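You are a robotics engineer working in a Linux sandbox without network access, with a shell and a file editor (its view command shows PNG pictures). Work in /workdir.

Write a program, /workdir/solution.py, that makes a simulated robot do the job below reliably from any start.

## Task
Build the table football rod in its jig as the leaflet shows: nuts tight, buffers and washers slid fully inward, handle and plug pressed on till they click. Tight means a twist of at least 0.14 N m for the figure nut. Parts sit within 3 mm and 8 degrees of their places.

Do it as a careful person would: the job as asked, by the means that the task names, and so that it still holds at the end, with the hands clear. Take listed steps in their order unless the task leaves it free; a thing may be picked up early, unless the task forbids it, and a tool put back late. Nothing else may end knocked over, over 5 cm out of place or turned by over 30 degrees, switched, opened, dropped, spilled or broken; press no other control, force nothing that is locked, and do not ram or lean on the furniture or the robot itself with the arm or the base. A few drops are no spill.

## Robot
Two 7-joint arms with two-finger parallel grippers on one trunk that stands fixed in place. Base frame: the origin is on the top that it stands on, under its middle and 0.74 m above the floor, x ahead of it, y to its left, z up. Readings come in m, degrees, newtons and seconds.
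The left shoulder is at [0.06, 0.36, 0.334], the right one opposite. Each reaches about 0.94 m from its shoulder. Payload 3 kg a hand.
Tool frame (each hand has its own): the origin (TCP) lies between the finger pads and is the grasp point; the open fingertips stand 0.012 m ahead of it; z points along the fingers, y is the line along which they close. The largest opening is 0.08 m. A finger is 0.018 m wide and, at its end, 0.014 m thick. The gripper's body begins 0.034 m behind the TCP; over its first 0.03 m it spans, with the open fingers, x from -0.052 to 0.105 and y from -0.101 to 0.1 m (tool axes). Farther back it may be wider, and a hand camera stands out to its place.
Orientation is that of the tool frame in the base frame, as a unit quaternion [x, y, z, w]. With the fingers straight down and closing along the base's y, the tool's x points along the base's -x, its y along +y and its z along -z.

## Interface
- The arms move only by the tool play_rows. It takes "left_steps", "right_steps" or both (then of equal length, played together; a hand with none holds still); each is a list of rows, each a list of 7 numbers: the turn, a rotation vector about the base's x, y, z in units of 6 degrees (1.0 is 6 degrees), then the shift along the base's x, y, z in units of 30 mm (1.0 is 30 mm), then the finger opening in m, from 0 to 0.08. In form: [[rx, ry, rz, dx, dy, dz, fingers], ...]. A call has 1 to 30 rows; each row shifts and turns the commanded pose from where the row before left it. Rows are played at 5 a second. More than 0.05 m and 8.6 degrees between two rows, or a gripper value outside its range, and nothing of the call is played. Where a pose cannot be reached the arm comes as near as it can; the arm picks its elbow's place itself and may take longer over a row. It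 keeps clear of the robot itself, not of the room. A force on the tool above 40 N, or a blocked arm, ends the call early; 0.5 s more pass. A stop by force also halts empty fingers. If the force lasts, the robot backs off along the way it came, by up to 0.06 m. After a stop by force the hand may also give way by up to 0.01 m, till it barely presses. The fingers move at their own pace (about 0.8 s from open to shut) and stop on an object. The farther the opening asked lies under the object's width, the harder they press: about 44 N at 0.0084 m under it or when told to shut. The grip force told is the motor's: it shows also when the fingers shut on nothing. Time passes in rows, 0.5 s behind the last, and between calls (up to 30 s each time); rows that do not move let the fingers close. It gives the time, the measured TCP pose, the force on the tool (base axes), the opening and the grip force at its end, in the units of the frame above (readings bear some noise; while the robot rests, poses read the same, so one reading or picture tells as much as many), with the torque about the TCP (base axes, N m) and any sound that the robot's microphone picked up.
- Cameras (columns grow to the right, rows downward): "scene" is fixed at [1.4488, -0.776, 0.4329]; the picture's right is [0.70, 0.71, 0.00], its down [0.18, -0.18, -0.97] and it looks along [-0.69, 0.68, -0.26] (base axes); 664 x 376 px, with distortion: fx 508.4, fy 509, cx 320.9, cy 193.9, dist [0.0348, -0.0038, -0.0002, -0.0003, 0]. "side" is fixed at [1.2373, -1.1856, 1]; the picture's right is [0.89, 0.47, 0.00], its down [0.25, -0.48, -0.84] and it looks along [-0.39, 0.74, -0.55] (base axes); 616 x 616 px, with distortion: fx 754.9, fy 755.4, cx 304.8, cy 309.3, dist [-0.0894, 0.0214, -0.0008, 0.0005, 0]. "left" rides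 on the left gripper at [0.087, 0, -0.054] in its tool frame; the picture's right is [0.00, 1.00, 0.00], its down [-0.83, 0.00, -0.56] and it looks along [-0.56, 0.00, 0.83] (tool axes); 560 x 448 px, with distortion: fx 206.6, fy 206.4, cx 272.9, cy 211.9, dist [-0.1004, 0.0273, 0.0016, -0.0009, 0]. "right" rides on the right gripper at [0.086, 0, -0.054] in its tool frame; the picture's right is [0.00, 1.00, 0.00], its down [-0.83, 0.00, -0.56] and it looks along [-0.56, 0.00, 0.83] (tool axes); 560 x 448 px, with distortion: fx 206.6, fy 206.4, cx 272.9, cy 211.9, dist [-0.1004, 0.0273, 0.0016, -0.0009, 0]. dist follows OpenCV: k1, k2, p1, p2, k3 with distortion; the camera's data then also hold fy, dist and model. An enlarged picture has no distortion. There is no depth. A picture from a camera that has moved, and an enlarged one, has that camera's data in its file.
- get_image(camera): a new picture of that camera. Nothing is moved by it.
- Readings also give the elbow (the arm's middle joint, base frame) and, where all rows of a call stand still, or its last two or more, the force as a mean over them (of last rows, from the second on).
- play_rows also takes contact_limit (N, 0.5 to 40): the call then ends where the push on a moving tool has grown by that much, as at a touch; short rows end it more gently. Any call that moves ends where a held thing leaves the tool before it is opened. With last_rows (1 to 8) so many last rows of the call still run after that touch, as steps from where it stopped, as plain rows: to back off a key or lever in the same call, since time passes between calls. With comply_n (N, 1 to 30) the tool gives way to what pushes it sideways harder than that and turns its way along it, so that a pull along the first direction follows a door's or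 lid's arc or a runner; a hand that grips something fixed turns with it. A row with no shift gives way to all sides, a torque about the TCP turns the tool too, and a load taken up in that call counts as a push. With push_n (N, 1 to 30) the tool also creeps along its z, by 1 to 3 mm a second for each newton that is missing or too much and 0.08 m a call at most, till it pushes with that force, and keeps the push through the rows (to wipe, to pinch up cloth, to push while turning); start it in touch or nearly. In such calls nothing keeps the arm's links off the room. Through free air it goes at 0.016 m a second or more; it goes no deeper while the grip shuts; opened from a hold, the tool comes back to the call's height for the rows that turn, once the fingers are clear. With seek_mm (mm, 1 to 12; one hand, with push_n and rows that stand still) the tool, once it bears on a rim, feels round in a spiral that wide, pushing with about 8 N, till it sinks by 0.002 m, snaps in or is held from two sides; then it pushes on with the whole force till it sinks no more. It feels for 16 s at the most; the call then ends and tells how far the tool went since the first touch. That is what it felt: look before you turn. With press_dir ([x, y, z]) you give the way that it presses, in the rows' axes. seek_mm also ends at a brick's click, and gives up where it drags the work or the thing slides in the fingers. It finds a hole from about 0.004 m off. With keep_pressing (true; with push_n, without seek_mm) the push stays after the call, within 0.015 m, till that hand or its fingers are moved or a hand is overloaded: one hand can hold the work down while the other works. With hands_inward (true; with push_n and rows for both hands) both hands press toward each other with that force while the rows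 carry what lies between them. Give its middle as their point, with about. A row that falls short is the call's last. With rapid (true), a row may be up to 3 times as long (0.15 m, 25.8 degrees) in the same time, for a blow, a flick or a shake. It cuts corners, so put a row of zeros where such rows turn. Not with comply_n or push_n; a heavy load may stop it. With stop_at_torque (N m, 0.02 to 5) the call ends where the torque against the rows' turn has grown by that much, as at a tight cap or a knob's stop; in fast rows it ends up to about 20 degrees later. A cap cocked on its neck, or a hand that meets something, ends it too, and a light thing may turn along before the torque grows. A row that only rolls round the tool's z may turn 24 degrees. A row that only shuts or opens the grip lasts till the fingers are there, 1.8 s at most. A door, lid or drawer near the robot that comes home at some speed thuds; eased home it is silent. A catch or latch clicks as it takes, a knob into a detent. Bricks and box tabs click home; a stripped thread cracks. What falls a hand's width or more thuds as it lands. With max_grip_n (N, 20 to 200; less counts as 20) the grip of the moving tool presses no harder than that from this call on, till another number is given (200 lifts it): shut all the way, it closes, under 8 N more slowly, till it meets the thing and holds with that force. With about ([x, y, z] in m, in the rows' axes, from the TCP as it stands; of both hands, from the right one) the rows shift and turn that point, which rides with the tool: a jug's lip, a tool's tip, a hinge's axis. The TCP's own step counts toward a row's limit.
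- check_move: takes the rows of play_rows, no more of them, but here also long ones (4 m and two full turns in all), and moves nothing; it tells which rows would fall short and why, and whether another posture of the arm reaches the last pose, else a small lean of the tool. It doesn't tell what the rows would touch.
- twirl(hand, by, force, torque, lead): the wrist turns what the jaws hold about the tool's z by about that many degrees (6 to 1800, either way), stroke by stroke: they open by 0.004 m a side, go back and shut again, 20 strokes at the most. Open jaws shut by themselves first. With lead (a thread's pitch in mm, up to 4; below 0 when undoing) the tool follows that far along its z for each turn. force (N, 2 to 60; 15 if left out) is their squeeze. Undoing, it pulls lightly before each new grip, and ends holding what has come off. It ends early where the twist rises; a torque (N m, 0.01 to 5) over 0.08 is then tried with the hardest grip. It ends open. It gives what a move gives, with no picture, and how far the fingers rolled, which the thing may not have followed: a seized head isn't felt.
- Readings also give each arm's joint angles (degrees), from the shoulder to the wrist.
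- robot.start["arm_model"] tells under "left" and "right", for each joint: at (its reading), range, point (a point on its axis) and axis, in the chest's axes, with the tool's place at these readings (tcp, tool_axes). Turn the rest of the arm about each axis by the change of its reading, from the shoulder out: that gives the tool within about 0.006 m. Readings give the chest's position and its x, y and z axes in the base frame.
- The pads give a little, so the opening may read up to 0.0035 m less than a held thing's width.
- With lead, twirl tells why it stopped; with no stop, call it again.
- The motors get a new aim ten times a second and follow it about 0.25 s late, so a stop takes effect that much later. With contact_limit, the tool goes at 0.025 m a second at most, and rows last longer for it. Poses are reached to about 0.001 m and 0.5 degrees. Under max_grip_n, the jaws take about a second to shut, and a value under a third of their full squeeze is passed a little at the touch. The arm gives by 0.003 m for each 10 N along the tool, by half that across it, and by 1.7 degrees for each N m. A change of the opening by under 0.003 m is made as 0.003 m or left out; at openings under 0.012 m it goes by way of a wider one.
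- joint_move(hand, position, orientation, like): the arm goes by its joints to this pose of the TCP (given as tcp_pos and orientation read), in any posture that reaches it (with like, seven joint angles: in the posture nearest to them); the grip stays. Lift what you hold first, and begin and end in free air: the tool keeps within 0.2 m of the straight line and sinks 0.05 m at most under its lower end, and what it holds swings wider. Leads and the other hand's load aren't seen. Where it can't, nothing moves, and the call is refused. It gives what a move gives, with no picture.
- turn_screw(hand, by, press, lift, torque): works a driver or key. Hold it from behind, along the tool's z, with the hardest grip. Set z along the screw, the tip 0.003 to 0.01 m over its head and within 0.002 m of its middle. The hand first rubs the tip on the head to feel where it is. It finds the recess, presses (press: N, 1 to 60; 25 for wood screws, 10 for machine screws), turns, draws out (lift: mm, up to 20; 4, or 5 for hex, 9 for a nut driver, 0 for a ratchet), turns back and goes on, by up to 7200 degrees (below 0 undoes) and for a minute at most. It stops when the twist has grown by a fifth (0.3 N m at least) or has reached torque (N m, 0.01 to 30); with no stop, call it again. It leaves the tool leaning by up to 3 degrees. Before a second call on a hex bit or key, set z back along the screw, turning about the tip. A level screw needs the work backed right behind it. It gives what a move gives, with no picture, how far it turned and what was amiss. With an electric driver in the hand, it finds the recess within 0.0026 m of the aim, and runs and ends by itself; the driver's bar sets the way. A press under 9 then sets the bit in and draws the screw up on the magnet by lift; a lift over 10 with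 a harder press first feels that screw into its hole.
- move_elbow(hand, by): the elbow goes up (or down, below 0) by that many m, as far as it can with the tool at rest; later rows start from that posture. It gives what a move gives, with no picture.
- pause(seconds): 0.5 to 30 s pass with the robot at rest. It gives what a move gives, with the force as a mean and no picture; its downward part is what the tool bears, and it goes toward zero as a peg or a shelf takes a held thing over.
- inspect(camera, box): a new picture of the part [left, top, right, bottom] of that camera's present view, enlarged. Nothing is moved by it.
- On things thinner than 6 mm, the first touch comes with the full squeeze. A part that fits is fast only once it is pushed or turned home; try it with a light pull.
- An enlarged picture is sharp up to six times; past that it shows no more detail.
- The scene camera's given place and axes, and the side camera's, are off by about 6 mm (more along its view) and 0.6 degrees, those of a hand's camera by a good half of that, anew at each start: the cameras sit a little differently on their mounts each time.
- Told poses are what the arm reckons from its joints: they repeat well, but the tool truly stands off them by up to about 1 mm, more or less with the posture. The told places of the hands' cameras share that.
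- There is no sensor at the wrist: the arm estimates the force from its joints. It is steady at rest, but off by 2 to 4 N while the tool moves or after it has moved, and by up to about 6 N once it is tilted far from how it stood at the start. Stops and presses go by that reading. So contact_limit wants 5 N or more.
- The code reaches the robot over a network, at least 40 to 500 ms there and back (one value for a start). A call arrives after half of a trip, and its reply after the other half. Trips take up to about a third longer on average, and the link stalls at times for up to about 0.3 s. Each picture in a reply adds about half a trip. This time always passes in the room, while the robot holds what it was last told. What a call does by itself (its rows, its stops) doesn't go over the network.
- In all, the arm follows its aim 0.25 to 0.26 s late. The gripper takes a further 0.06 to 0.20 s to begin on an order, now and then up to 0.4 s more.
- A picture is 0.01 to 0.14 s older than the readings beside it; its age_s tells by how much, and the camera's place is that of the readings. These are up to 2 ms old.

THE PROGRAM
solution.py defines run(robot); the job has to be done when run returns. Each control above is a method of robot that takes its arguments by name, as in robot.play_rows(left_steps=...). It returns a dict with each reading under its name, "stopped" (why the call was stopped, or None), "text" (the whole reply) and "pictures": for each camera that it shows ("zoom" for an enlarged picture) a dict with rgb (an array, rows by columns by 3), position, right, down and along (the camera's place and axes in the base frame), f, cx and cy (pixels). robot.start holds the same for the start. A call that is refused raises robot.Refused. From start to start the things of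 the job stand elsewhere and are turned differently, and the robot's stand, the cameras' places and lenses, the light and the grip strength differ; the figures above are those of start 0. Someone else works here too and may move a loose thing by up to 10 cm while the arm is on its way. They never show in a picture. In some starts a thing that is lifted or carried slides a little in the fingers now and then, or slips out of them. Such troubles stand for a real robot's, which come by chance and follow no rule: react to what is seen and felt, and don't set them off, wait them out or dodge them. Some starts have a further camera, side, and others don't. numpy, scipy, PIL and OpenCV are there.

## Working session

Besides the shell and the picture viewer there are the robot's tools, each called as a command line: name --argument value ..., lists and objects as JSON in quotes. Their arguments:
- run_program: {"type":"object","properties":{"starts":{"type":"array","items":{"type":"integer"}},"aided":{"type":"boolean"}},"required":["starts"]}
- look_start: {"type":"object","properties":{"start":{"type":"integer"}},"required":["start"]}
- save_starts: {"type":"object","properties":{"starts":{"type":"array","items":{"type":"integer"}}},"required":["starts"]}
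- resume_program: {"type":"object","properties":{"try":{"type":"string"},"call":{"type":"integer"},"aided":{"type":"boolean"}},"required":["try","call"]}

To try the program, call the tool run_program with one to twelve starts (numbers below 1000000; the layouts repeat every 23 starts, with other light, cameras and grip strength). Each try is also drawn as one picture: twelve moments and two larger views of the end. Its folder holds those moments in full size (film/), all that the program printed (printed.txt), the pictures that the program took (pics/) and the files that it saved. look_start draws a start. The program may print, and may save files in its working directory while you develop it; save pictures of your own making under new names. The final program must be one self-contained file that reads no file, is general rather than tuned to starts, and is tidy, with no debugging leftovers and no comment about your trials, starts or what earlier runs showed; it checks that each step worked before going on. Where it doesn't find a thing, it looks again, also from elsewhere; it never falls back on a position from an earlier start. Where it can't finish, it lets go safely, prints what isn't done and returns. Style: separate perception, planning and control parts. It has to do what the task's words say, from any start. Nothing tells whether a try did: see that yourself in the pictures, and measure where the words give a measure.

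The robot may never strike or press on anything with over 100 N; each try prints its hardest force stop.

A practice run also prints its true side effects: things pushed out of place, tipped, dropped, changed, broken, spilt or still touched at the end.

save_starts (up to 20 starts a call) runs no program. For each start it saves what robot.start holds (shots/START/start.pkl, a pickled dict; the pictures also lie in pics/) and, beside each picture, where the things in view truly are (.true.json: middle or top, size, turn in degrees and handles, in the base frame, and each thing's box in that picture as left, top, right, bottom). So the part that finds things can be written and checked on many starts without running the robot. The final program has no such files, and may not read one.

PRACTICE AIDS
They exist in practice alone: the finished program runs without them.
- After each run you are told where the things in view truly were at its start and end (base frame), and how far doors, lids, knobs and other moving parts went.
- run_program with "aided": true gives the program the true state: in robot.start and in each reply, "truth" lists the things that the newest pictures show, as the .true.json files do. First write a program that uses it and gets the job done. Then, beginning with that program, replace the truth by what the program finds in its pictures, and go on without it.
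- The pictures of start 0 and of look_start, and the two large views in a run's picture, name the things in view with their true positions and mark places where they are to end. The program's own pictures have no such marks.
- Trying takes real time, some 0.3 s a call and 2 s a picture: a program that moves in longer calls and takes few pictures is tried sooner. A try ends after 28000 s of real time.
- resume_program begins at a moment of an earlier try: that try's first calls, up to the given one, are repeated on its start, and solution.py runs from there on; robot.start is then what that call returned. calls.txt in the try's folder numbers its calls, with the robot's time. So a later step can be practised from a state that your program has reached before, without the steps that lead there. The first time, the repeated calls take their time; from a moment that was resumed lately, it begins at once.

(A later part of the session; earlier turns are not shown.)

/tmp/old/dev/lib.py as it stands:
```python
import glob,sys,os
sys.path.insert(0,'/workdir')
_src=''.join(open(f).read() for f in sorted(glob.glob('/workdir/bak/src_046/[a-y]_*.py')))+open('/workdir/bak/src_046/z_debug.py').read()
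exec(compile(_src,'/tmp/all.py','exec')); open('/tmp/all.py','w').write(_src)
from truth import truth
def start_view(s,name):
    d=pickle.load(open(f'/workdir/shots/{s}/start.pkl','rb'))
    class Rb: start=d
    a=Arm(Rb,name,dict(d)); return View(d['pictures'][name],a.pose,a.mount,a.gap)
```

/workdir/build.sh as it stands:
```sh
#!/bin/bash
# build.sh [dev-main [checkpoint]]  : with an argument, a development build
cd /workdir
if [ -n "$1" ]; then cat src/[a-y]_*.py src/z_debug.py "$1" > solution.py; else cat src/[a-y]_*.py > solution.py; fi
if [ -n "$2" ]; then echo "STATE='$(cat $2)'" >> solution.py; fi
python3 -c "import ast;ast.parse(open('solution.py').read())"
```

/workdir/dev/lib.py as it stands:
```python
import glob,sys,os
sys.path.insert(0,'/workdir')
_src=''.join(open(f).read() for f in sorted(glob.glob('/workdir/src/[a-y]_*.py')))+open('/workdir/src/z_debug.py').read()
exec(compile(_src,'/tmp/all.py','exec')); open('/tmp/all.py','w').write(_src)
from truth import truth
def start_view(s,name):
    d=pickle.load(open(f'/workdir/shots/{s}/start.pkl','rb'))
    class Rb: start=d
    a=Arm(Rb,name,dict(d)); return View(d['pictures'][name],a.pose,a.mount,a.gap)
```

```bash
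cd /workdir/dev; timeout 500 python3 p1.py 60 > /tmp/p1_r.txt; wc -l /tmp/p1_r.txt; grep -c move /tmp/p1_r.txt; grep "NOFIT\|None\|CAUGHT" /tmp/p1_r.txt | cut -c1-250; cd ..; ./build.sh; awk 'length>120{print FILENAME": "FNR}' solution.py; python3 -m pyflakes solution.py 2>/dev/null; wc -l solution.py
```

```text
85 /tmp/p1_r.txt
79
2154 solution.py
```

```bash
cd /workdir; cp -r src bak/src_063; cp solution.py bak/final_063.py; grep -n "DBG\|pickle\|open(" solution.py | head
```

```text
(no output)
```

run_program --starts '[1000,1001,1002,1003,1004,1005,1006,1007,1008,1009,1010,1011]'

```text
start 1000: the program ran to its end; ended at 1470 s after 623 calls; force stops 0; side effects: none; picture: runs/063_start1000/film.png
truly, at the start (base frame, m): figure back middle [0.62, -0.225, 0.028], turned 90.0 degrees; figure front middle [0.532, 0.327, 0.016], turned -87.0 degrees; figure back middle [0.62, -0.155, 0.028], turned 90.0 degrees; figure front middle [0.562, 0.228, 0.016], turned -97.0 degrees; figure back middle [0.62, -0.085, 0.028], turned 90.0 degrees; figure front middle [0.4, 0.293, 0.016], turned 15.0 degrees; football rod middle [0.361, 0.065, 0.035], turned 180.0 degrees; rod buffer middle [0.651, -0.315, 0.022], turned 180.0 degrees; rod washer middle [0.578, -0.315, 0.022], turned 0.0 degrees; rod buffer middle [0.581, 0.445, 0.022], turned 180.0 degrees; rod washer middle [0.578, 0.375, 0.022], turned 0.0 degrees; figure nut middle [0.66, 0.01, 0.014], turned 90.0 degrees; figure nut middle [0.66, 0.06, 0.014], turned 90.0 degrees; figure nut middle [0.66, 0.11, 0.014], turned 90.0 degrees; rod handle middle [0.651, 0.43, 0.025], turned 180.0 degrees; handle plug middle [0.596, 0.081, 0.022], turned -124.0 degrees
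truly, at the end (base frame, m): figure back middle [0.472, -0.156, 0.06], turned 90.0 degrees; figure front middle [0.472, -0.006, 0.062], turned 89.0 degrees; figure back middle [0.472, -0.006, 0.06], turned 90.0 degrees; figure front middle [0.471, -0.156, 0.062], turned 90.0 degrees; figure back middle [0.472, 0.144, 0.06], turned 90.0 degrees; figure front middle [0.472, 0.145, 0.062], turned 90.0 degrees; football rod middle [0.455, 0.048, 0.055], turned 180.0 degrees; rod buffer middle [0.454, -0.186, 0.054], turned 180.0 degrees; rod washer middle [0.454, -0.199, 0.054], turned 0.0 degrees; rod buffer middle [0.455, 0.175, 0.054], turned 180.0 degrees; rod washer middle [0.455, 0.188, 0.054], turned 0.0 degrees; figure nut middle [0.454, -0.156, 0.074], turned 64.0 degrees; figure nut middle [0.455, -0.006, 0.074], turned 66.0 degrees; figure nut middle [0.455, 0.144, 0.074], turned 43.0 degrees; rod handle middle [0.455, 0.353, 0.055], turned -180.0 degrees; handle plug middle [0.455, 0.405, 0.054], turned -180.0 degrees
figure back 3: a move was stopped: stopped in row 8 (left hand): the held thing left the tool; the commanded pose is now the measured one
nut 3: a move was stopped: stopped in row 5 (left hand): the held thing left the tool; the commanded pose is now the measured one
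The rod is built.

start 1001: the program ran to its end; ended at 1646 s after 596 calls; force stops 0; side effects: none; picture: runs/063_start1001/film.png
truly, at the start (base frame, m): figure back middle [0.62, -0.225, 0.028], turned 90.0 degrees; figure front middle [0.516, 0.321, 0.016], turned 160.0 degrees; figure back middle [0.62, -0.155, 0.028], turned 90.0 degrees; figure front middle [0.441, 0.333, 0.016], turned -167.0 degrees; figure back middle [0.62, -0.085, 0.028], turned 90.0 degrees; figure front middle [0.653, 0.286, 0.016], turned -83.0 degrees; football rod middle [0.361, 0.065, 0.035], turned 180.0 degrees; rod buffer middle [0.651, -0.315, 0.022], turned 180.0 degrees; rod washer middle [0.578, -0.315, 0.022], turned 0.0 degrees; rod buffer middle [0.581, 0.445, 0.022], turned 180.0 degrees; rod washer middle [0.578, 0.375, 0.022], turned 0.0 degrees; figure nut middle [0.66, 0.01, 0.014], turned 90.0 degrees; figure nut middle [0.66, 0.06, 0.014], turned 90.0 degrees; figure nut middle [0.66, 0.11, 0.014], turned 90.0 degrees; rod handle middle [0.651, 0.43, 0.025], turned 180.0 degrees; handle plug middle [0.596, 0.081, 0.022], turned -124.0 degrees
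truly, at the end (base frame, m): figure back middle [0.473, -0.156, 0.06], turned 90.0 degrees; figure front middle [0.472, -0.006, 0.062], turned 90.0 degrees; figure back middle [0.473, -0.006, 0.06], turned 90.0 degrees; figure front middle [0.472, 0.145, 0.062], turned 90.0 degrees; figure back middle [0.472, 0.144, 0.06], turned 90.0 degrees; figure front middle [0.473, -0.156, 0.062], turned 89.0 degrees; football rod middle [0.455, 0.048, 0.055], turned 0.0 degrees; rod buffer middle [0.455, -0.185, 0.054], turned -180.0 degrees; rod washer middle [0.455, -0.198, 0.054], turned 0.0 degrees; rod buffer middle [0.455, 0.174, 0.054], turned -180.0 degrees; rod washer middle [0.455, 0.187, 0.054], turned 0.0 degrees; figure nut middle [0.455, -0.156, 0.074], turned 58.0 degrees; figure nut middle [0.455, -0.006, 0.074], turned 61.0 degrees; figure nut middle [0.455, 0.144, 0.074], turned 59.0 degrees; rod handle middle [0.454, 0.353, 0.055], turned -180.0 degrees; handle plug middle [0.454, 0.405, 0.054], turned -180.0 degrees
figure back 3: a move was stopped: stopped in row 4 (left hand): the held thing left the tool; the commanded pose is now the measured one
The rod is built.

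start 1002: the program ran to its end; ended at 1458 s after 614 calls; force stops 0; side effects: none; picture: runs/063_start1002/film.png
truly, at the start (base frame, m): figure back middle [0.619, -0.225, 0.028], turned 90.0 degrees; figure front middle [0.432, 0.352, 0.016], turned -37.0 degrees; figure back middle [0.619, -0.155, 0.028], turned 90.0 degrees; figure front middle [0.615, 0.187, 0.016], turned 7.0 degrees; figure back middle [0.619, -0.085, 0.028], turned 90.0 degrees; figure front middle [0.62, 0.295, 0.016], turned 90.0 degrees; football rod middle [0.361, 0.065, 0.035], turned 180.0 degrees; rod buffer middle [0.651, -0.315, 0.022], turned 180.0 degrees; rod washer middle [0.578, -0.315, 0.022], turned 0.0 degrees; rod buffer middle [0.581, 0.445, 0.022], turned 180.0 degrees; rod washer middle [0.579, 0.375, 0.022], turned 0.0 degrees; figure nut middle [0.66, 0.01, 0.014], turned 90.0 degrees; figure nut middle [0.66, 0.06, 0.014], turned 90.0 degrees; figure nut middle [0.66, 0.11, 0.014], turned 90.0 degrees; rod handle middle [0.651, 0.43, 0.025], turned 180.0 degrees; handle plug middle [0.596, 0.081, 0.022], turned -124.0 degrees
truly, at the end (base frame, m): figure back middle [0.472, -0.156, 0.06], turned 90.0 degrees; figure front middle [0.472, 0.143, 0.062], turned 90.0 degrees; figure back middle [0.472, -0.006, 0.06], turned 90.0 degrees; figure front middle [0.472, -0.157, 0.062], turned 90.0 degrees; figure back middle [0.472, 0.144, 0.06], turned 90.0 degrees; figure front middle [0.472, -0.006, 0.062], turned 90.0 degrees; football rod middle [0.454, 0.048, 0.055], turned -180.0 degrees; rod buffer middle [0.454, -0.185, 0.054], turned -180.0 degrees; rod washer middle [0.455, -0.198, 0.054], turned 0.0 degrees; rod buffer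 middle [0.454, 0.174, 0.054], turned -180.0 degrees; rod washer middle [0.454, 0.187, 0.054], turned 0.0 degrees; figure nut middle [0.454, -0.156, 0.074], turned 62.0 degrees; figure nut middle [0.455, -0.006, 0.074], turned 64.0 degrees; figure nut middle [0.455, 0.144, 0.074], turned 61.0 degrees; rod handle middle [0.454, 0.353, 0.055], turned -180.0 degrees; handle plug middle [0.454, 0.404, 0.054], turned -180.0 degrees
figure back 2: the figure back is not where it was expected
figure back 3: a move was stopped: stopped in row 16 (left hand): the held thing left the tool; the commanded pose is now the measured one
The rod is built.

start 1003: the program ran to its end; ended at 1341 s after 586 calls; force stops 0; side effects: none; picture: runs/063_start1003/film.png
truly, at the start (base frame, m): figure back middle [0.62, -0.225, 0.028], turned 90.0 degrees; figure front middle [0.419, 0.321, 0.016], turned 84.0 degrees; figure back middle [0.62, -0.155, 0.028], turned 90.0 degrees; figure front middle [0.484, 0.239, 0.016], turned -83.0 degrees; figure back middle [0.62, -0.085, 0.028], turned 90.0 degrees; figure front middle [0.613, 0.267, 0.016], turned 159.0 degrees; football rod middle [0.361, 0.065, 0.035], turned 180.0 degrees; rod buffer middle [0.651, -0.315, 0.022], turned 180.0 degrees; rod washer middle [0.578, -0.315, 0.022], turned 0.0 degrees; rod buffer middle [0.581, 0.445, 0.022], turned 180.0 degrees; rod washer middle [0.578, 0.375, 0.022], turned 0.0 degrees; figure nut middle [0.66, 0.01, 0.014], turned 90.0 degrees; figure nut middle [0.66, 0.06, 0.014], turned 90.0 degrees; figure nut middle [0.66, 0.11, 0.014], turned 90.0 degrees; rod handle middle [0.651, 0.43, 0.025], turned 180.0 degrees; handle plug middle [0.596, 0.081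, 0.022], turned -124.0 degrees
truly, at the end (base frame, m): figure back middle [0.472, -0.155, 0.06], turned 90.0 degrees; figure front middle [0.472, -0.005, 0.062], turned 91.0 degrees; figure back middle [0.472, -0.005, 0.06], turned 91.0 degrees; figure front middle [0.473, 0.145, 0.062], turned 90.0 degrees; figure back middle [0.473, 0.145, 0.06], turned 90.0 degrees; figure front middle [0.472, -0.155, 0.062], turned 90.0 degrees; football rod middle [0.455, 0.05, 0.055], turned 0.0 degrees; rod buffer middle [0.651, -0.315, 0.022], turned 180.0 degrees; rod washer middle [0.578, -0.315, 0.022], turned 0.0 degrees; rod buffer middle [0.581, 0.445, 0.022], turned 180.0 degrees; rod washer middle [0.578, 0.375, 0.022], turned 0.0 degrees; figure nut middle [0.455, -0.155, 0.074], turned 49.0 degrees; figure nut middle [0.678, 0.061, 0.019], turned 10.0 degrees; figure nut middle [0.455, -0.005, 0.074], turned 64.0 degrees; rod handle middle [0.651, 0.43, 0.025], turned 180.0 degrees; handle plug middle [0.596, 0.081, 0.022], turned -146.0 degrees
figure front 2: a move was stopped: stopped in row 8 (left hand): the held thing left the tool; the commanded pose is now the measured one
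nut 2: a move was stopped: stopped in row 4 (left hand): the held thing left the tool; the commanded pose is now the measured one
nut 3: the fingers met something on the way to the nut
nut 3: the fingers met something on the way to the nut
nut 3: the fingers met something on the way to the nut
nut 3: the fingers met something on the way to the nut
nut 3: the fingers met something on the way to the nut
nut 3: a move was stopped: stopped in row 5 (left hand): the held thing left the tool; the commanded pose is now the measured one
Not done: nut 3, tightening nut 3, right buffer, sliding the right buffer in, left buffer, sliding the left buffer in, right washer, sliding the right washer in, left washer, sliding the left washer in, handle, pressing the handle on, plug, pressing the plug in, checking the right rings, checking the left rings

start 1004: the program ran to its end; ended at 1494 s after 579 calls; force stops 0; side effects: none; picture: runs/063_start1004/film.png
truly, at the start (base frame, m): figure back middle [0.62, -0.225, 0.028], turned 90.0 degrees; figure front middle [0.486, 0.347, 0.016], turned -145.0 degrees; figure back middle [0.62, -0.155, 0.028], turned 90.0 degrees; figure front middle [0.449, 0.241, 0.016], turned 73.0 degrees; figure back middle [0.62, -0.085, 0.028], turned 90.0 degrees; figure front middle [0.62, 0.295, 0.016], turned 90.0 degrees; football rod middle [0.361, 0.065, 0.035], turned 180.0 degrees; rod buffer middle [0.651, -0.315, 0.022], turned 180.0 degrees; rod washer middle [0.578, -0.315, 0.022], turned 0.0 degrees; rod buffer middle [0.581, 0.445, 0.022], turned 180.0 degrees; rod washer middle [0.578, 0.375, 0.022], turned 0.0 degrees; figure nut middle [0.66, 0.01, 0.014], turned 90.0 degrees; figure nut middle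 [0.66, 0.06, 0.014], turned 90.0 degrees; figure nut middle [0.66, 0.11, 0.014], turned 90.0 degrees; rod handle middle [0.651, 0.43, 0.025], turned 180.0 degrees; handle plug middle [0.596, 0.081, 0.022], turned -124.0 degrees
truly, at the end (base frame, m): figure back middle [0.473, -0.156, 0.06], turned 90.0 degrees; figure front middle [0.472, 0.144, 0.062], turned 90.0 degrees; figure back middle [0.472, -0.006, 0.06], turned 90.0 degrees; figure front middle [0.473, -0.156, 0.062], turned 90.0 degrees; figure back middle [0.472, 0.144, 0.06], turned 90.0 degrees; figure front middle [0.472, -0.006, 0.062], turned 89.0 degrees; football rod middle [0.455, 0.048, 0.055], turned -180.0 degrees; rod buffer middle [0.455, -0.184, 0.054], turned -180.0 degrees; rod washer middle [0.455, -0.197, 0.054], turned 0.0 degrees; rod buffer middle [0.455, 0.174, 0.054], turned -180.0 degrees; rod washer middle [0.455, 0.187, 0.054], turned 0.0 degrees; figure nut middle [0.455, -0.156, 0.074], turned 62.0 degrees; figure nut middle [0.455, -0.006, 0.074], turned 64.0 degrees; figure nut middle [0.455, 0.144, 0.074], turned 60.0 degrees; rod handle middle [0.455, 0.353, 0.055], turned -180.0 degrees; handle plug middle [0.455, 0.405, 0.054], turned -180.0 degrees
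The rod is built.

start 1005: the program ran to its end; ended at 1500 s after 608 calls; force stops 0; side effects: none; picture: runs/063_start1005/film.png
truly, at the start (base frame, m): figure back middle [0.619, -0.225, 0.028], turned 90.0 degrees; figure front middle [0.62, 0.165, 0.016], turned 90.0 degrees; figure back middle [0.619, -0.155, 0.028], turned 90.0 degrees; figure front middle [0.585, 0.26, 0.016], turned 63.0 degrees; figure back middle [0.619, -0.085, 0.028], turned 90.0 degrees; figure front middle [0.465, 0.273, 0.016], turned -33.0 degrees; football rod middle [0.361, 0.065, 0.035], turned 180.0 degrees; rod buffer middle [0.651, -0.315, 0.022], turned 180.0 degrees; rod washer middle [0.578, -0.315, 0.022], turned 0.0 degrees; rod buffer middle [0.581, 0.445, 0.022], turned 180.0 degrees; rod washer middle [0.579, 0.375, 0.022], turned 0.0 degrees; figure nut middle [0.66, 0.01, 0.014], turned 90.0 degrees; figure nut middle [0.66, 0.06, 0.014], turned 90.0 degrees; figure nut middle [0.66, 0.11, 0.014], turned 90.0 degrees; rod handle middle [0.651, 0.43, 0.025], turned 180.0 degrees; handle plug middle [0.596, 0.081, 0.022], turned -124.0 degrees
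truly, at the end (base frame, m): figure back middle [0.472, -0.156, 0.06], turned 90.0 degrees; figure front middle [0.472, -0.157, 0.062], turned 90.0 degrees; figure back middle [0.472, -0.006, 0.06], turned 90.0 degrees; figure front middle [0.472, -0.006, 0.062], turned 90.0 degrees; figure back middle [0.472, 0.144, 0.06], turned 90.0 degrees; figure front middle [0.471, 0.144, 0.062], turned 91.0 degrees; football rod middle [0.455, 0.048, 0.055], turned -180.0 degrees; rod buffer middle [0.455, -0.186, 0.054], turned -180.0 degrees; rod washer middle [0.455, -0.199, 0.054], turned 0.0 degrees; rod buffer middle [0.454, 0.174, 0.054], turned 180.0 degrees; rod washer middle [0.454, 0.188, 0.054], turned 2.0 degrees; figure nut middle [0.455, -0.156, 0.074], turned 61.0 degrees; figure nut middle [0.455, -0.006, 0.074], turned 64.0 degrees; figure nut middle [0.454, 0.144, 0.074], turned 60.0 degrees; rod handle middle [0.454, 0.353, 0.055], turned -180.0 degrees; handle plug middle [0.454, 0.404, 0.055], turned -180.0 degrees
figure back 3: the figure front is not where it was expected
The rod is built.

start 1006: the program ran to its end; ended at 1638 s after 629 calls; force stops 0; side effects: none; picture: runs/063_start1006/film.png
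truly, at the start (base frame, m): figure back middle [0.62, -0.225, 0.028], turned 90.0 degrees; figure front middle [0.524, 0.368, 0.016], turned -1.0 degrees; figure back middle [0.62, -0.155, 0.028], turned 90.0 degrees; figure front middle [0.642, 0.202, 0.016], turned 120.0 degrees; figure back middle [0.62, -0.085, 0.028], turned 90.0 degrees; figure front middle [0.641, 0.302, 0.016], turned -74.0 degrees; football rod middle [0.361, 0.065, 0.035], turned 180.0 degrees; rod buffer middle [0.651, -0.315, 0.022], turned 180.0 degrees; rod washer middle [0.578, -0.315, 0.022], turned 0.0 degrees; rod buffer middle [0.581, 0.445, 0.022], turned 180.0 degrees; rod washer middle [0.578, 0.375, 0.022], turned 0.0 degrees; figure nut middle [0.66, 0.01, 0.014], turned 90.0 degrees; figure nut middle [0.66, 0.06, 0.014], turned 90.0 degrees; figure nut middle [0.66, 0.11, 0.014], turned 90.0 degrees; rod handle middle [0.651, 0.43, 0.025], turned 180.0 degrees; handle plug middle [0.596, 0.081, 0.022], turned -124.0 degrees
truly, at the end (base frame, m): figure back middle [0.472, -0.156, 0.06], turned 90.0 degrees; figure front middle [0.472, 0.144, 0.062], turned 90.0 degrees; figure back middle [0.472, -0.006, 0.06], turned 90.0 degrees; figure front middle [0.472, -0.155, 0.062], turned 90.0 degrees; figure back middle [0.472, 0.144, 0.06], turned 90.0 degrees; figure front middle [0.472, -0.006, 0.062], turned 90.0 degrees; football rod middle [0.454, 0.048, 0.055], turned 180.0 degrees; rod buffer middle [0.454, -0.185, 0.054], turned -180.0 degrees; rod washer middle [0.454, -0.198, 0.054], turned 0.0 degrees; rod buffer middle [0.455, 0.174, 0.054], turned 180.0 degrees; rod washer middle [0.455, 0.187, 0.054], turned 0.0 degrees; figure nut middle [0.454, -0.156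, 0.074], turned 67.0 degrees; figure nut middle [0.454, -0.006, 0.074], turned 67.0 degrees; figure nut middle [0.455, 0.144, 0.074], turned 67.0 degrees; rod handle middle [0.455, 0.353, 0.055], turned -180.0 degrees; handle plug middle [0.455, 0.405, 0.054], turned -180.0 degrees
figure back 1: the figure back is not where it was expected
figure back 2: a move was stopped: stopped in row 1 (right hand): the held thing left the tool; the commanded pose is now the measured one
The rod is built.

start 1007: the program ran to its end; ended at 1426 s after 565 calls; force stops 0; side effects: none; picture: runs/063_start1007/film.png
truly, at the start (base frame, m): figure back middle [0.619, -0.225, 0.028], turned 90.0 degrees; figure front middle [0.444, 0.278, 0.016], turned -112.0 degrees; figure back middle [0.619, -0.155, 0.028], turned 90.0 degrees; figure front middle [0.469, 0.387, 0.016], turned 103.0 degrees; figure back middle [0.619, -0.085, 0.028], turned 90.0 degrees; figure front middle [0.613, 0.223, 0.016], turned 175.0 degrees; football rod middle [0.361, 0.065, 0.035], turned 180.0 degrees; rod buffer middle [0.651, -0.315, 0.022], turned 180.0 degrees; rod washer middle [0.578, -0.315, 0.022], turned 0.0 degrees; rod buffer middle [0.581, 0.445, 0.022], turned 180.0 degrees; rod washer middle [0.579, 0.375, 0.022], turned 0.0 degrees; figure nut middle [0.66, 0.01, 0.014], turned 90.0 degrees; figure nut middle [0.66, 0.06, 0.014], turned 90.0 degrees; figure nut middle [0.66, 0.11, 0.014], turned 90.0 degrees; rod handle middle [0.651, 0.43, 0.025], turned 180.0 degrees; handle plug middle [0.596, 0.081, 0.022], turned -124.0 degrees
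truly, at the end (base frame, m): figure back middle [0.473, -0.156, 0.06], turned 90.0 degrees; figure front middle [0.472, -0.006, 0.062], turned 90.0 degrees; figure back middle [0.472, -0.006, 0.06], turned 90.0 degrees; figure front middle [0.471, 0.143, 0.062], turned 89.0 degrees; figure back middle [0.472, 0.144, 0.06], turned 90.0 degrees; figure front middle [0.473, -0.157, 0.062], turned 90.0 degrees; football rod middle [0.455, 0.048, 0.055], turned 0.0 degrees; rod buffer middle [0.456, -0.186, 0.054], turned -180.0 degrees; rod washer middle [0.456, -0.199, 0.054], turned 0.0 degrees; rod buffer middle [0.454, 0.174, 0.054], turned -180.0 degrees; rod washer middle [0.454, 0.187, 0.054], turned 0.0 degrees; figure nut middle [0.455, -0.156, 0.074], turned 61.0 degrees; figure nut middle [0.455, -0.006, 0.074], turned 64.0 degrees; figure nut middle [0.454, 0.144, 0.074], turned 61.0 degrees; rod handle middle [0.453, 0.353, 0.055], turned -180.0 degrees; handle plug middle [0.453, 0.404, 0.054], turned -180.0 degrees
The rod is built.

start 1008: the program ran to its end; ended at 1543 s after 582 calls; force stops 0; side effects: none; picture: runs/063_start1008/film.png
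truly, at the start (base frame, m): figure back middle [0.62, -0.225, 0.028], turned 90.0 degrees; figure front middle [0.507, 0.297, 0.016], turned 63.0 degrees; figure back middle [0.62, -0.155, 0.028], turned 90.0 degrees; figure front middle [0.641, 0.281, 0.016], turned 60.0 degrees; figure back middle [0.62, -0.085, 0.028], turned 90.0 degrees; figure front middle [0.404, 0.268, 0.016], turned -170.0 degrees; football rod middle [0.361, 0.065, 0.035], turned 180.0 degrees; rod buffer middle [0.651, -0.315, 0.022], turned 180.0 degrees; rod washer middle [0.578, -0.315, 0.022], turned 0.0 degrees; rod buffer middle [0.581, 0.445, 0.022], turned 180.0 degrees; rod washer middle [0.578, 0.375, 0.022], turned 0.0 degrees; figure nut middle [0.66, 0.01, 0.014], turned 90.0 degrees; figure nut middle [0.66, 0.06, 0.014], turned 90.0 degrees; figure nut middle [0.66, 0.11, 0.014], turned 90.0 degrees; rod handle middle [0.651, 0.43, 0.025], turned 180.0 degrees; handle plug middle [0.596, 0.081, 0.022], turned -124.0 degrees
truly, at the end (base frame, m): figure back middle [0.473, -0.156, 0.06], turned 90.0 degrees; figure front middle [0.472, -0.007, 0.062], turned 90.0 degrees; figure back middle [0.473, -0.006, 0.06], turned 90.0 degrees; figure front middle [0.473, -0.156, 0.062], turned 90.0 degrees; figure back middle [0.472, 0.144, 0.06], turned 90.0 degrees; figure front middle [0.471, 0.144, 0.062], turned 91.0 degrees; football rod middle [0.455, 0.048, 0.055], turned 0.0 degrees; rod buffer middle [0.455, -0.185, 0.054], turned 179.0 degrees; rod washer middle [0.455, -0.198, 0.054], turned 0.0 degrees; rod buffer middle [0.454, 0.174, 0.054], turned -180.0 degrees; rod washer middle [0.454, 0.187, 0.054], turned 0.0 degrees; figure nut middle [0.455, -0.156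, 0.074], turned 65.0 degrees; figure nut middle [0.455, -0.006, 0.074], turned 110.0 degrees; figure nut middle [0.455, 0.144, 0.074], turned 63.0 degrees; rod handle middle [0.454, 0.353, 0.055], turned -180.0 degrees; handle plug middle [0.454, 0.405, 0.054], turned -180.0 degrees
nut 2: a move was stopped: stopped in row 9 (left hand): the held thing left the tool; the commanded pose is now the measured one
The rod is built.

start 1009: the program ran to its end; ended at 1600 s after 592 calls; force stops 0; side effects: none; picture: runs/063_start1009/film.png
truly, at the start (base frame, m): figure back middle [0.62, -0.225, 0.028], turned 90.0 degrees; figure front middle [0.62, 0.165, 0.016], turned 90.0 degrees; figure back middle [0.62, -0.155, 0.028], turned 90.0 degrees; figure front middle [0.625, 0.287, 0.016], turned 42.0 degrees; figure back middle [0.62, -0.085, 0.028], turned 90.0 degrees; figure front middle [0.418, 0.316, 0.016], turned -114.0 degrees; football rod middle [0.361, 0.065, 0.035], turned 180.0 degrees; rod buffer middle [0.651, -0.315, 0.022], turned 180.0 degrees; rod washer middle [0.578, -0.315, 0.022], turned 0.0 degrees; rod buffer middle [0.581, 0.445, 0.022], turned 180.0 degrees; rod washer middle [0.578, 0.375, 0.022], turned 0.0 degrees; figure nut middle [0.66, 0.01, 0.014], turned 90.0 degrees; figure nut middle [0.66, 0.06, 0.014], turned 90.0 degrees; figure nut middle [0.66, 0.11, 0.014], turned 90.0 degrees; rod handle middle [0.651, 0.43, 0.025], turned 180.0 degrees; handle plug middle [0.596, 0.081, 0.022], turned -124.0 degrees
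truly, at the end (base frame, m): figure back middle [0.472, -0.156, 0.06], turned 90.0 degrees; figure front middle [0.472, -0.155, 0.062], turned 91.0 degrees; figure back middle [0.473, -0.006, 0.06], turned 90.0 degrees; figure front middle [0.472, -0.006, 0.062], turned 90.0 degrees; figure back middle [0.473, 0.144, 0.06], turned 90.0 degrees; figure front middle [0.473, 0.144, 0.062], turned 89.0 degrees; football rod middle [0.455, 0.048, 0.055], turned 0.0 degrees; rod buffer middle [0.454, -0.185, 0.054], turned 180.0 degrees; rod washer middle [0.454, -0.198, 0.054], turned 0.0 degrees; rod buffer middle [0.455, 0.174, 0.054], turned 0.0 degrees; rod washer middle [0.456, 0.188, 0.054], turned 0.0 degrees; figure nut middle [0.455, -0.156, 0.074], turned 87.0 degrees; figure nut middle [0.455, -0.006, 0.074], turned 66.0 degrees; figure nut middle [0.455, 0.144, 0.074], turned 63.0 degrees; rod handle middle [0.456, 0.353, 0.055], turned 180.0 degrees; handle plug middle [0.457, 0.404, 0.054], turned 180.0 degrees
The rod is built.

start 1010: the program ran to its end; ended at 1607 s after 575 calls; force stops 0; side effects: none; picture: runs/063_start1010/film.png
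truly, at the start (base frame, m): figure back middle [0.619, -0.225, 0.028], turned 90.0 degrees; figure front middle [0.615, 0.339, 0.016], turned -86.0 degrees; figure back middle [0.619, -0.155, 0.028], turned 90.0 degrees; figure front middle [0.62, 0.23, 0.016], turned 90.0 degrees; figure back middle [0.619, -0.085, 0.028], turned 90.0 degrees; figure front middle [0.479, 0.27, 0.016], turned 144.0 degrees; football rod middle [0.361, 0.065, 0.035], turned 180.0 degrees; rod buffer middle [0.651, -0.315, 0.022], turned 180.0 degrees; rod washer middle [0.578, -0.315, 0.022], turned 0.0 degrees; rod buffer middle [0.581, 0.445, 0.022], turned 180.0 degrees; rod washer middle [0.579, 0.375, 0.022], turned 0.0 degrees; figure nut middle [0.66, 0.01, 0.014], turned 90.0 degrees; figure nut middle [0.66, 0.06, 0.014], turned 90.0 degrees; figure nut middle [0.66, 0.11, 0.014], turned 90.0 degrees; rod handle middle [0.651, 0.43, 0.025], turned 180.0 degrees; handle plug middle [0.596, 0.081, 0.022], turned -124.0 degrees
truly, at the end (base frame, m): figure back middle [0.472, -0.156, 0.06], turned 90.0 degrees; figure front middle [0.472, 0.144, 0.062], turned 89.0 degrees; figure back middle [0.472, -0.006, 0.06], turned 90.0 degrees; figure front middle [0.472, -0.156, 0.062], turned 90.0 degrees; figure back middle [0.472, 0.144, 0.06], turned 90.0 degrees; figure front middle [0.472, -0.006, 0.062], turned 90.0 degrees; football rod middle [0.455, 0.048, 0.055], turned -180.0 degrees; rod buffer middle [0.455, -0.186, 0.054], turned -180.0 degrees; rod washer middle [0.455, -0.199, 0.054], turned 0.0 degrees; rod buffer middle [0.455, 0.174, 0.054], turned -180.0 degrees; rod washer middle [0.455, 0.187, 0.054], turned 0.0 degrees; figure nut middle [0.455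, -0.156, 0.074], turned 64.0 degrees; figure nut middle [0.455, -0.006, 0.074], turned 64.0 degrees; figure nut middle [0.455, 0.144, 0.074], turned 63.0 degrees; rod handle middle [0.455, 0.353, 0.055], turned -180.0 degrees; handle plug middle [0.455, 0.405, 0.055], turned -180.0 degrees
figure back 3: a move was stopped: stopped in row 5 (left hand): the held thing left the tool; the commanded pose is now the measured one
The rod is built.

start 1011: the program ran to its end; ended at 1424 s after 584 calls; force stops 0; side effects: none; picture: runs/063_start1011/film.png
truly, at the start (base frame, m): figure back middle [0.619, -0.225, 0.028], turned 90.0 degrees; figure front middle [0.432, 0.336, 0.016], turned -27.0 degrees; figure back middle [0.619, -0.155, 0.028], turned 90.0 degrees; figure front middle [0.617, 0.228, 0.016], turned -68.0 degrees; figure back middle [0.619, -0.085, 0.028], turned 90.0 degrees; figure front middle [0.502, 0.282, 0.016], turned 177.0 degrees; football rod middle [0.361, 0.065, 0.035], turned 180.0 degrees; rod buffer middle [0.651, -0.315, 0.022], turned 180.0 degrees; rod washer middle [0.578, -0.315, 0.022], turned 0.0 degrees; rod buffer middle [0.581, 0.445, 0.022], turned 180.0 degrees; rod washer middle [0.579, 0.375, 0.022], turned 0.0 degrees; figure nut middle [0.66, 0.01, 0.014], turned 90.0 degrees; figure nut middle [0.66, 0.06, 0.014], turned 90.0 degrees; figure nut middle [0.66, 0.11, 0.014], turned 90.0 degrees; rod handle middle [0.651, 0.43, 0.025], turned 180.0 degrees; handle plug middle [0.596, 0.081, 0.022], turned -124.0 degrees
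truly, at the end (base frame, m): figure back middle [0.473, -0.156, 0.06], turned 90.0 degrees; figure front middle [0.471, 0.144, 0.062], turned 90.0 degrees; figure back middle [0.472, -0.006, 0.06], turned 90.0 degrees; figure front middle [0.473, -0.156, 0.062], turned 89.0 degrees; figure back middle [0.472, 0.144, 0.06], turned 90.0 degrees; figure front middle [0.472, -0.006, 0.062], turned 90.0 degrees; football rod middle [0.455, 0.048, 0.055], turned -180.0 degrees; rod buffer middle [0.455, -0.185, 0.054], turned -180.0 degrees; rod washer middle [0.455, -0.198, 0.054], turned 0.0 degrees; rod buffer middle [0.454, 0.174, 0.054], turned -180.0 degrees; rod washer middle [0.454, 0.187, 0.054], turned 0.0 degrees; figure nut middle [0.455, -0.156, 0.074], turned 66.0 degrees; figure nut middle [0.455, -0.006, 0.074], turned 59.0 degrees; figure nut middle [0.455, 0.144, 0.074], turned 76.0 degrees; rod handle middle [0.454, 0.353, 0.055], turned -180.0 degrees; handle plug middle [0.454, 0.405, 0.054], turned -180.0 degrees
The rod is built.
```

```bash
cd /workdir && cmp solution.py bak/final_063.py && echo same && cat runs/063_start1003/printed.txt | head -60 && ls runs/063_start1003 && ls runs/063_start1003/pics | wc -l && ls runs/063_start1003/film
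```

```text
same
figure front 2: a move was stopped: stopped in row 8 (left hand): the held thing left the tool; the commanded pose is now the measured one
nut 2: a move was stopped: stopped in row 4 (left hand): the held thing left the tool; the commanded pose is now the measured one
nut 3: the fingers met something on the way to the nut
nut 3: the fingers met something on the way to the nut
nut 3: the fingers met something on the way to the nut
nut 3: the fingers met something on the way to the nut
nut 3: the fingers met something on the way to the nut
nut 3: a move was stopped: stopped in row 5 (left hand): the held thing left the tool; the commanded pose is now the measured one
Not done: nut 3, tightening nut 3, right buffer, sliding the right buffer in, left buffer, sliding the left buffer in, right washer, sliding the right washer in, left washer, sliding the left washer in, handle, pressing the handle on, plug, pressing the plug in, checking the right rings, checking the left rings
calls.txt
film
film.png
pics
printed.txt
solution.py
430
00_0s.png
01_38s.png
02_74s.png
03_123s.png
04_181s.png
05_262s.png
06_365s.png
07_556s.png
08_801s.png
09_1015s.png
10_1194s.png
11_1341s.png
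```

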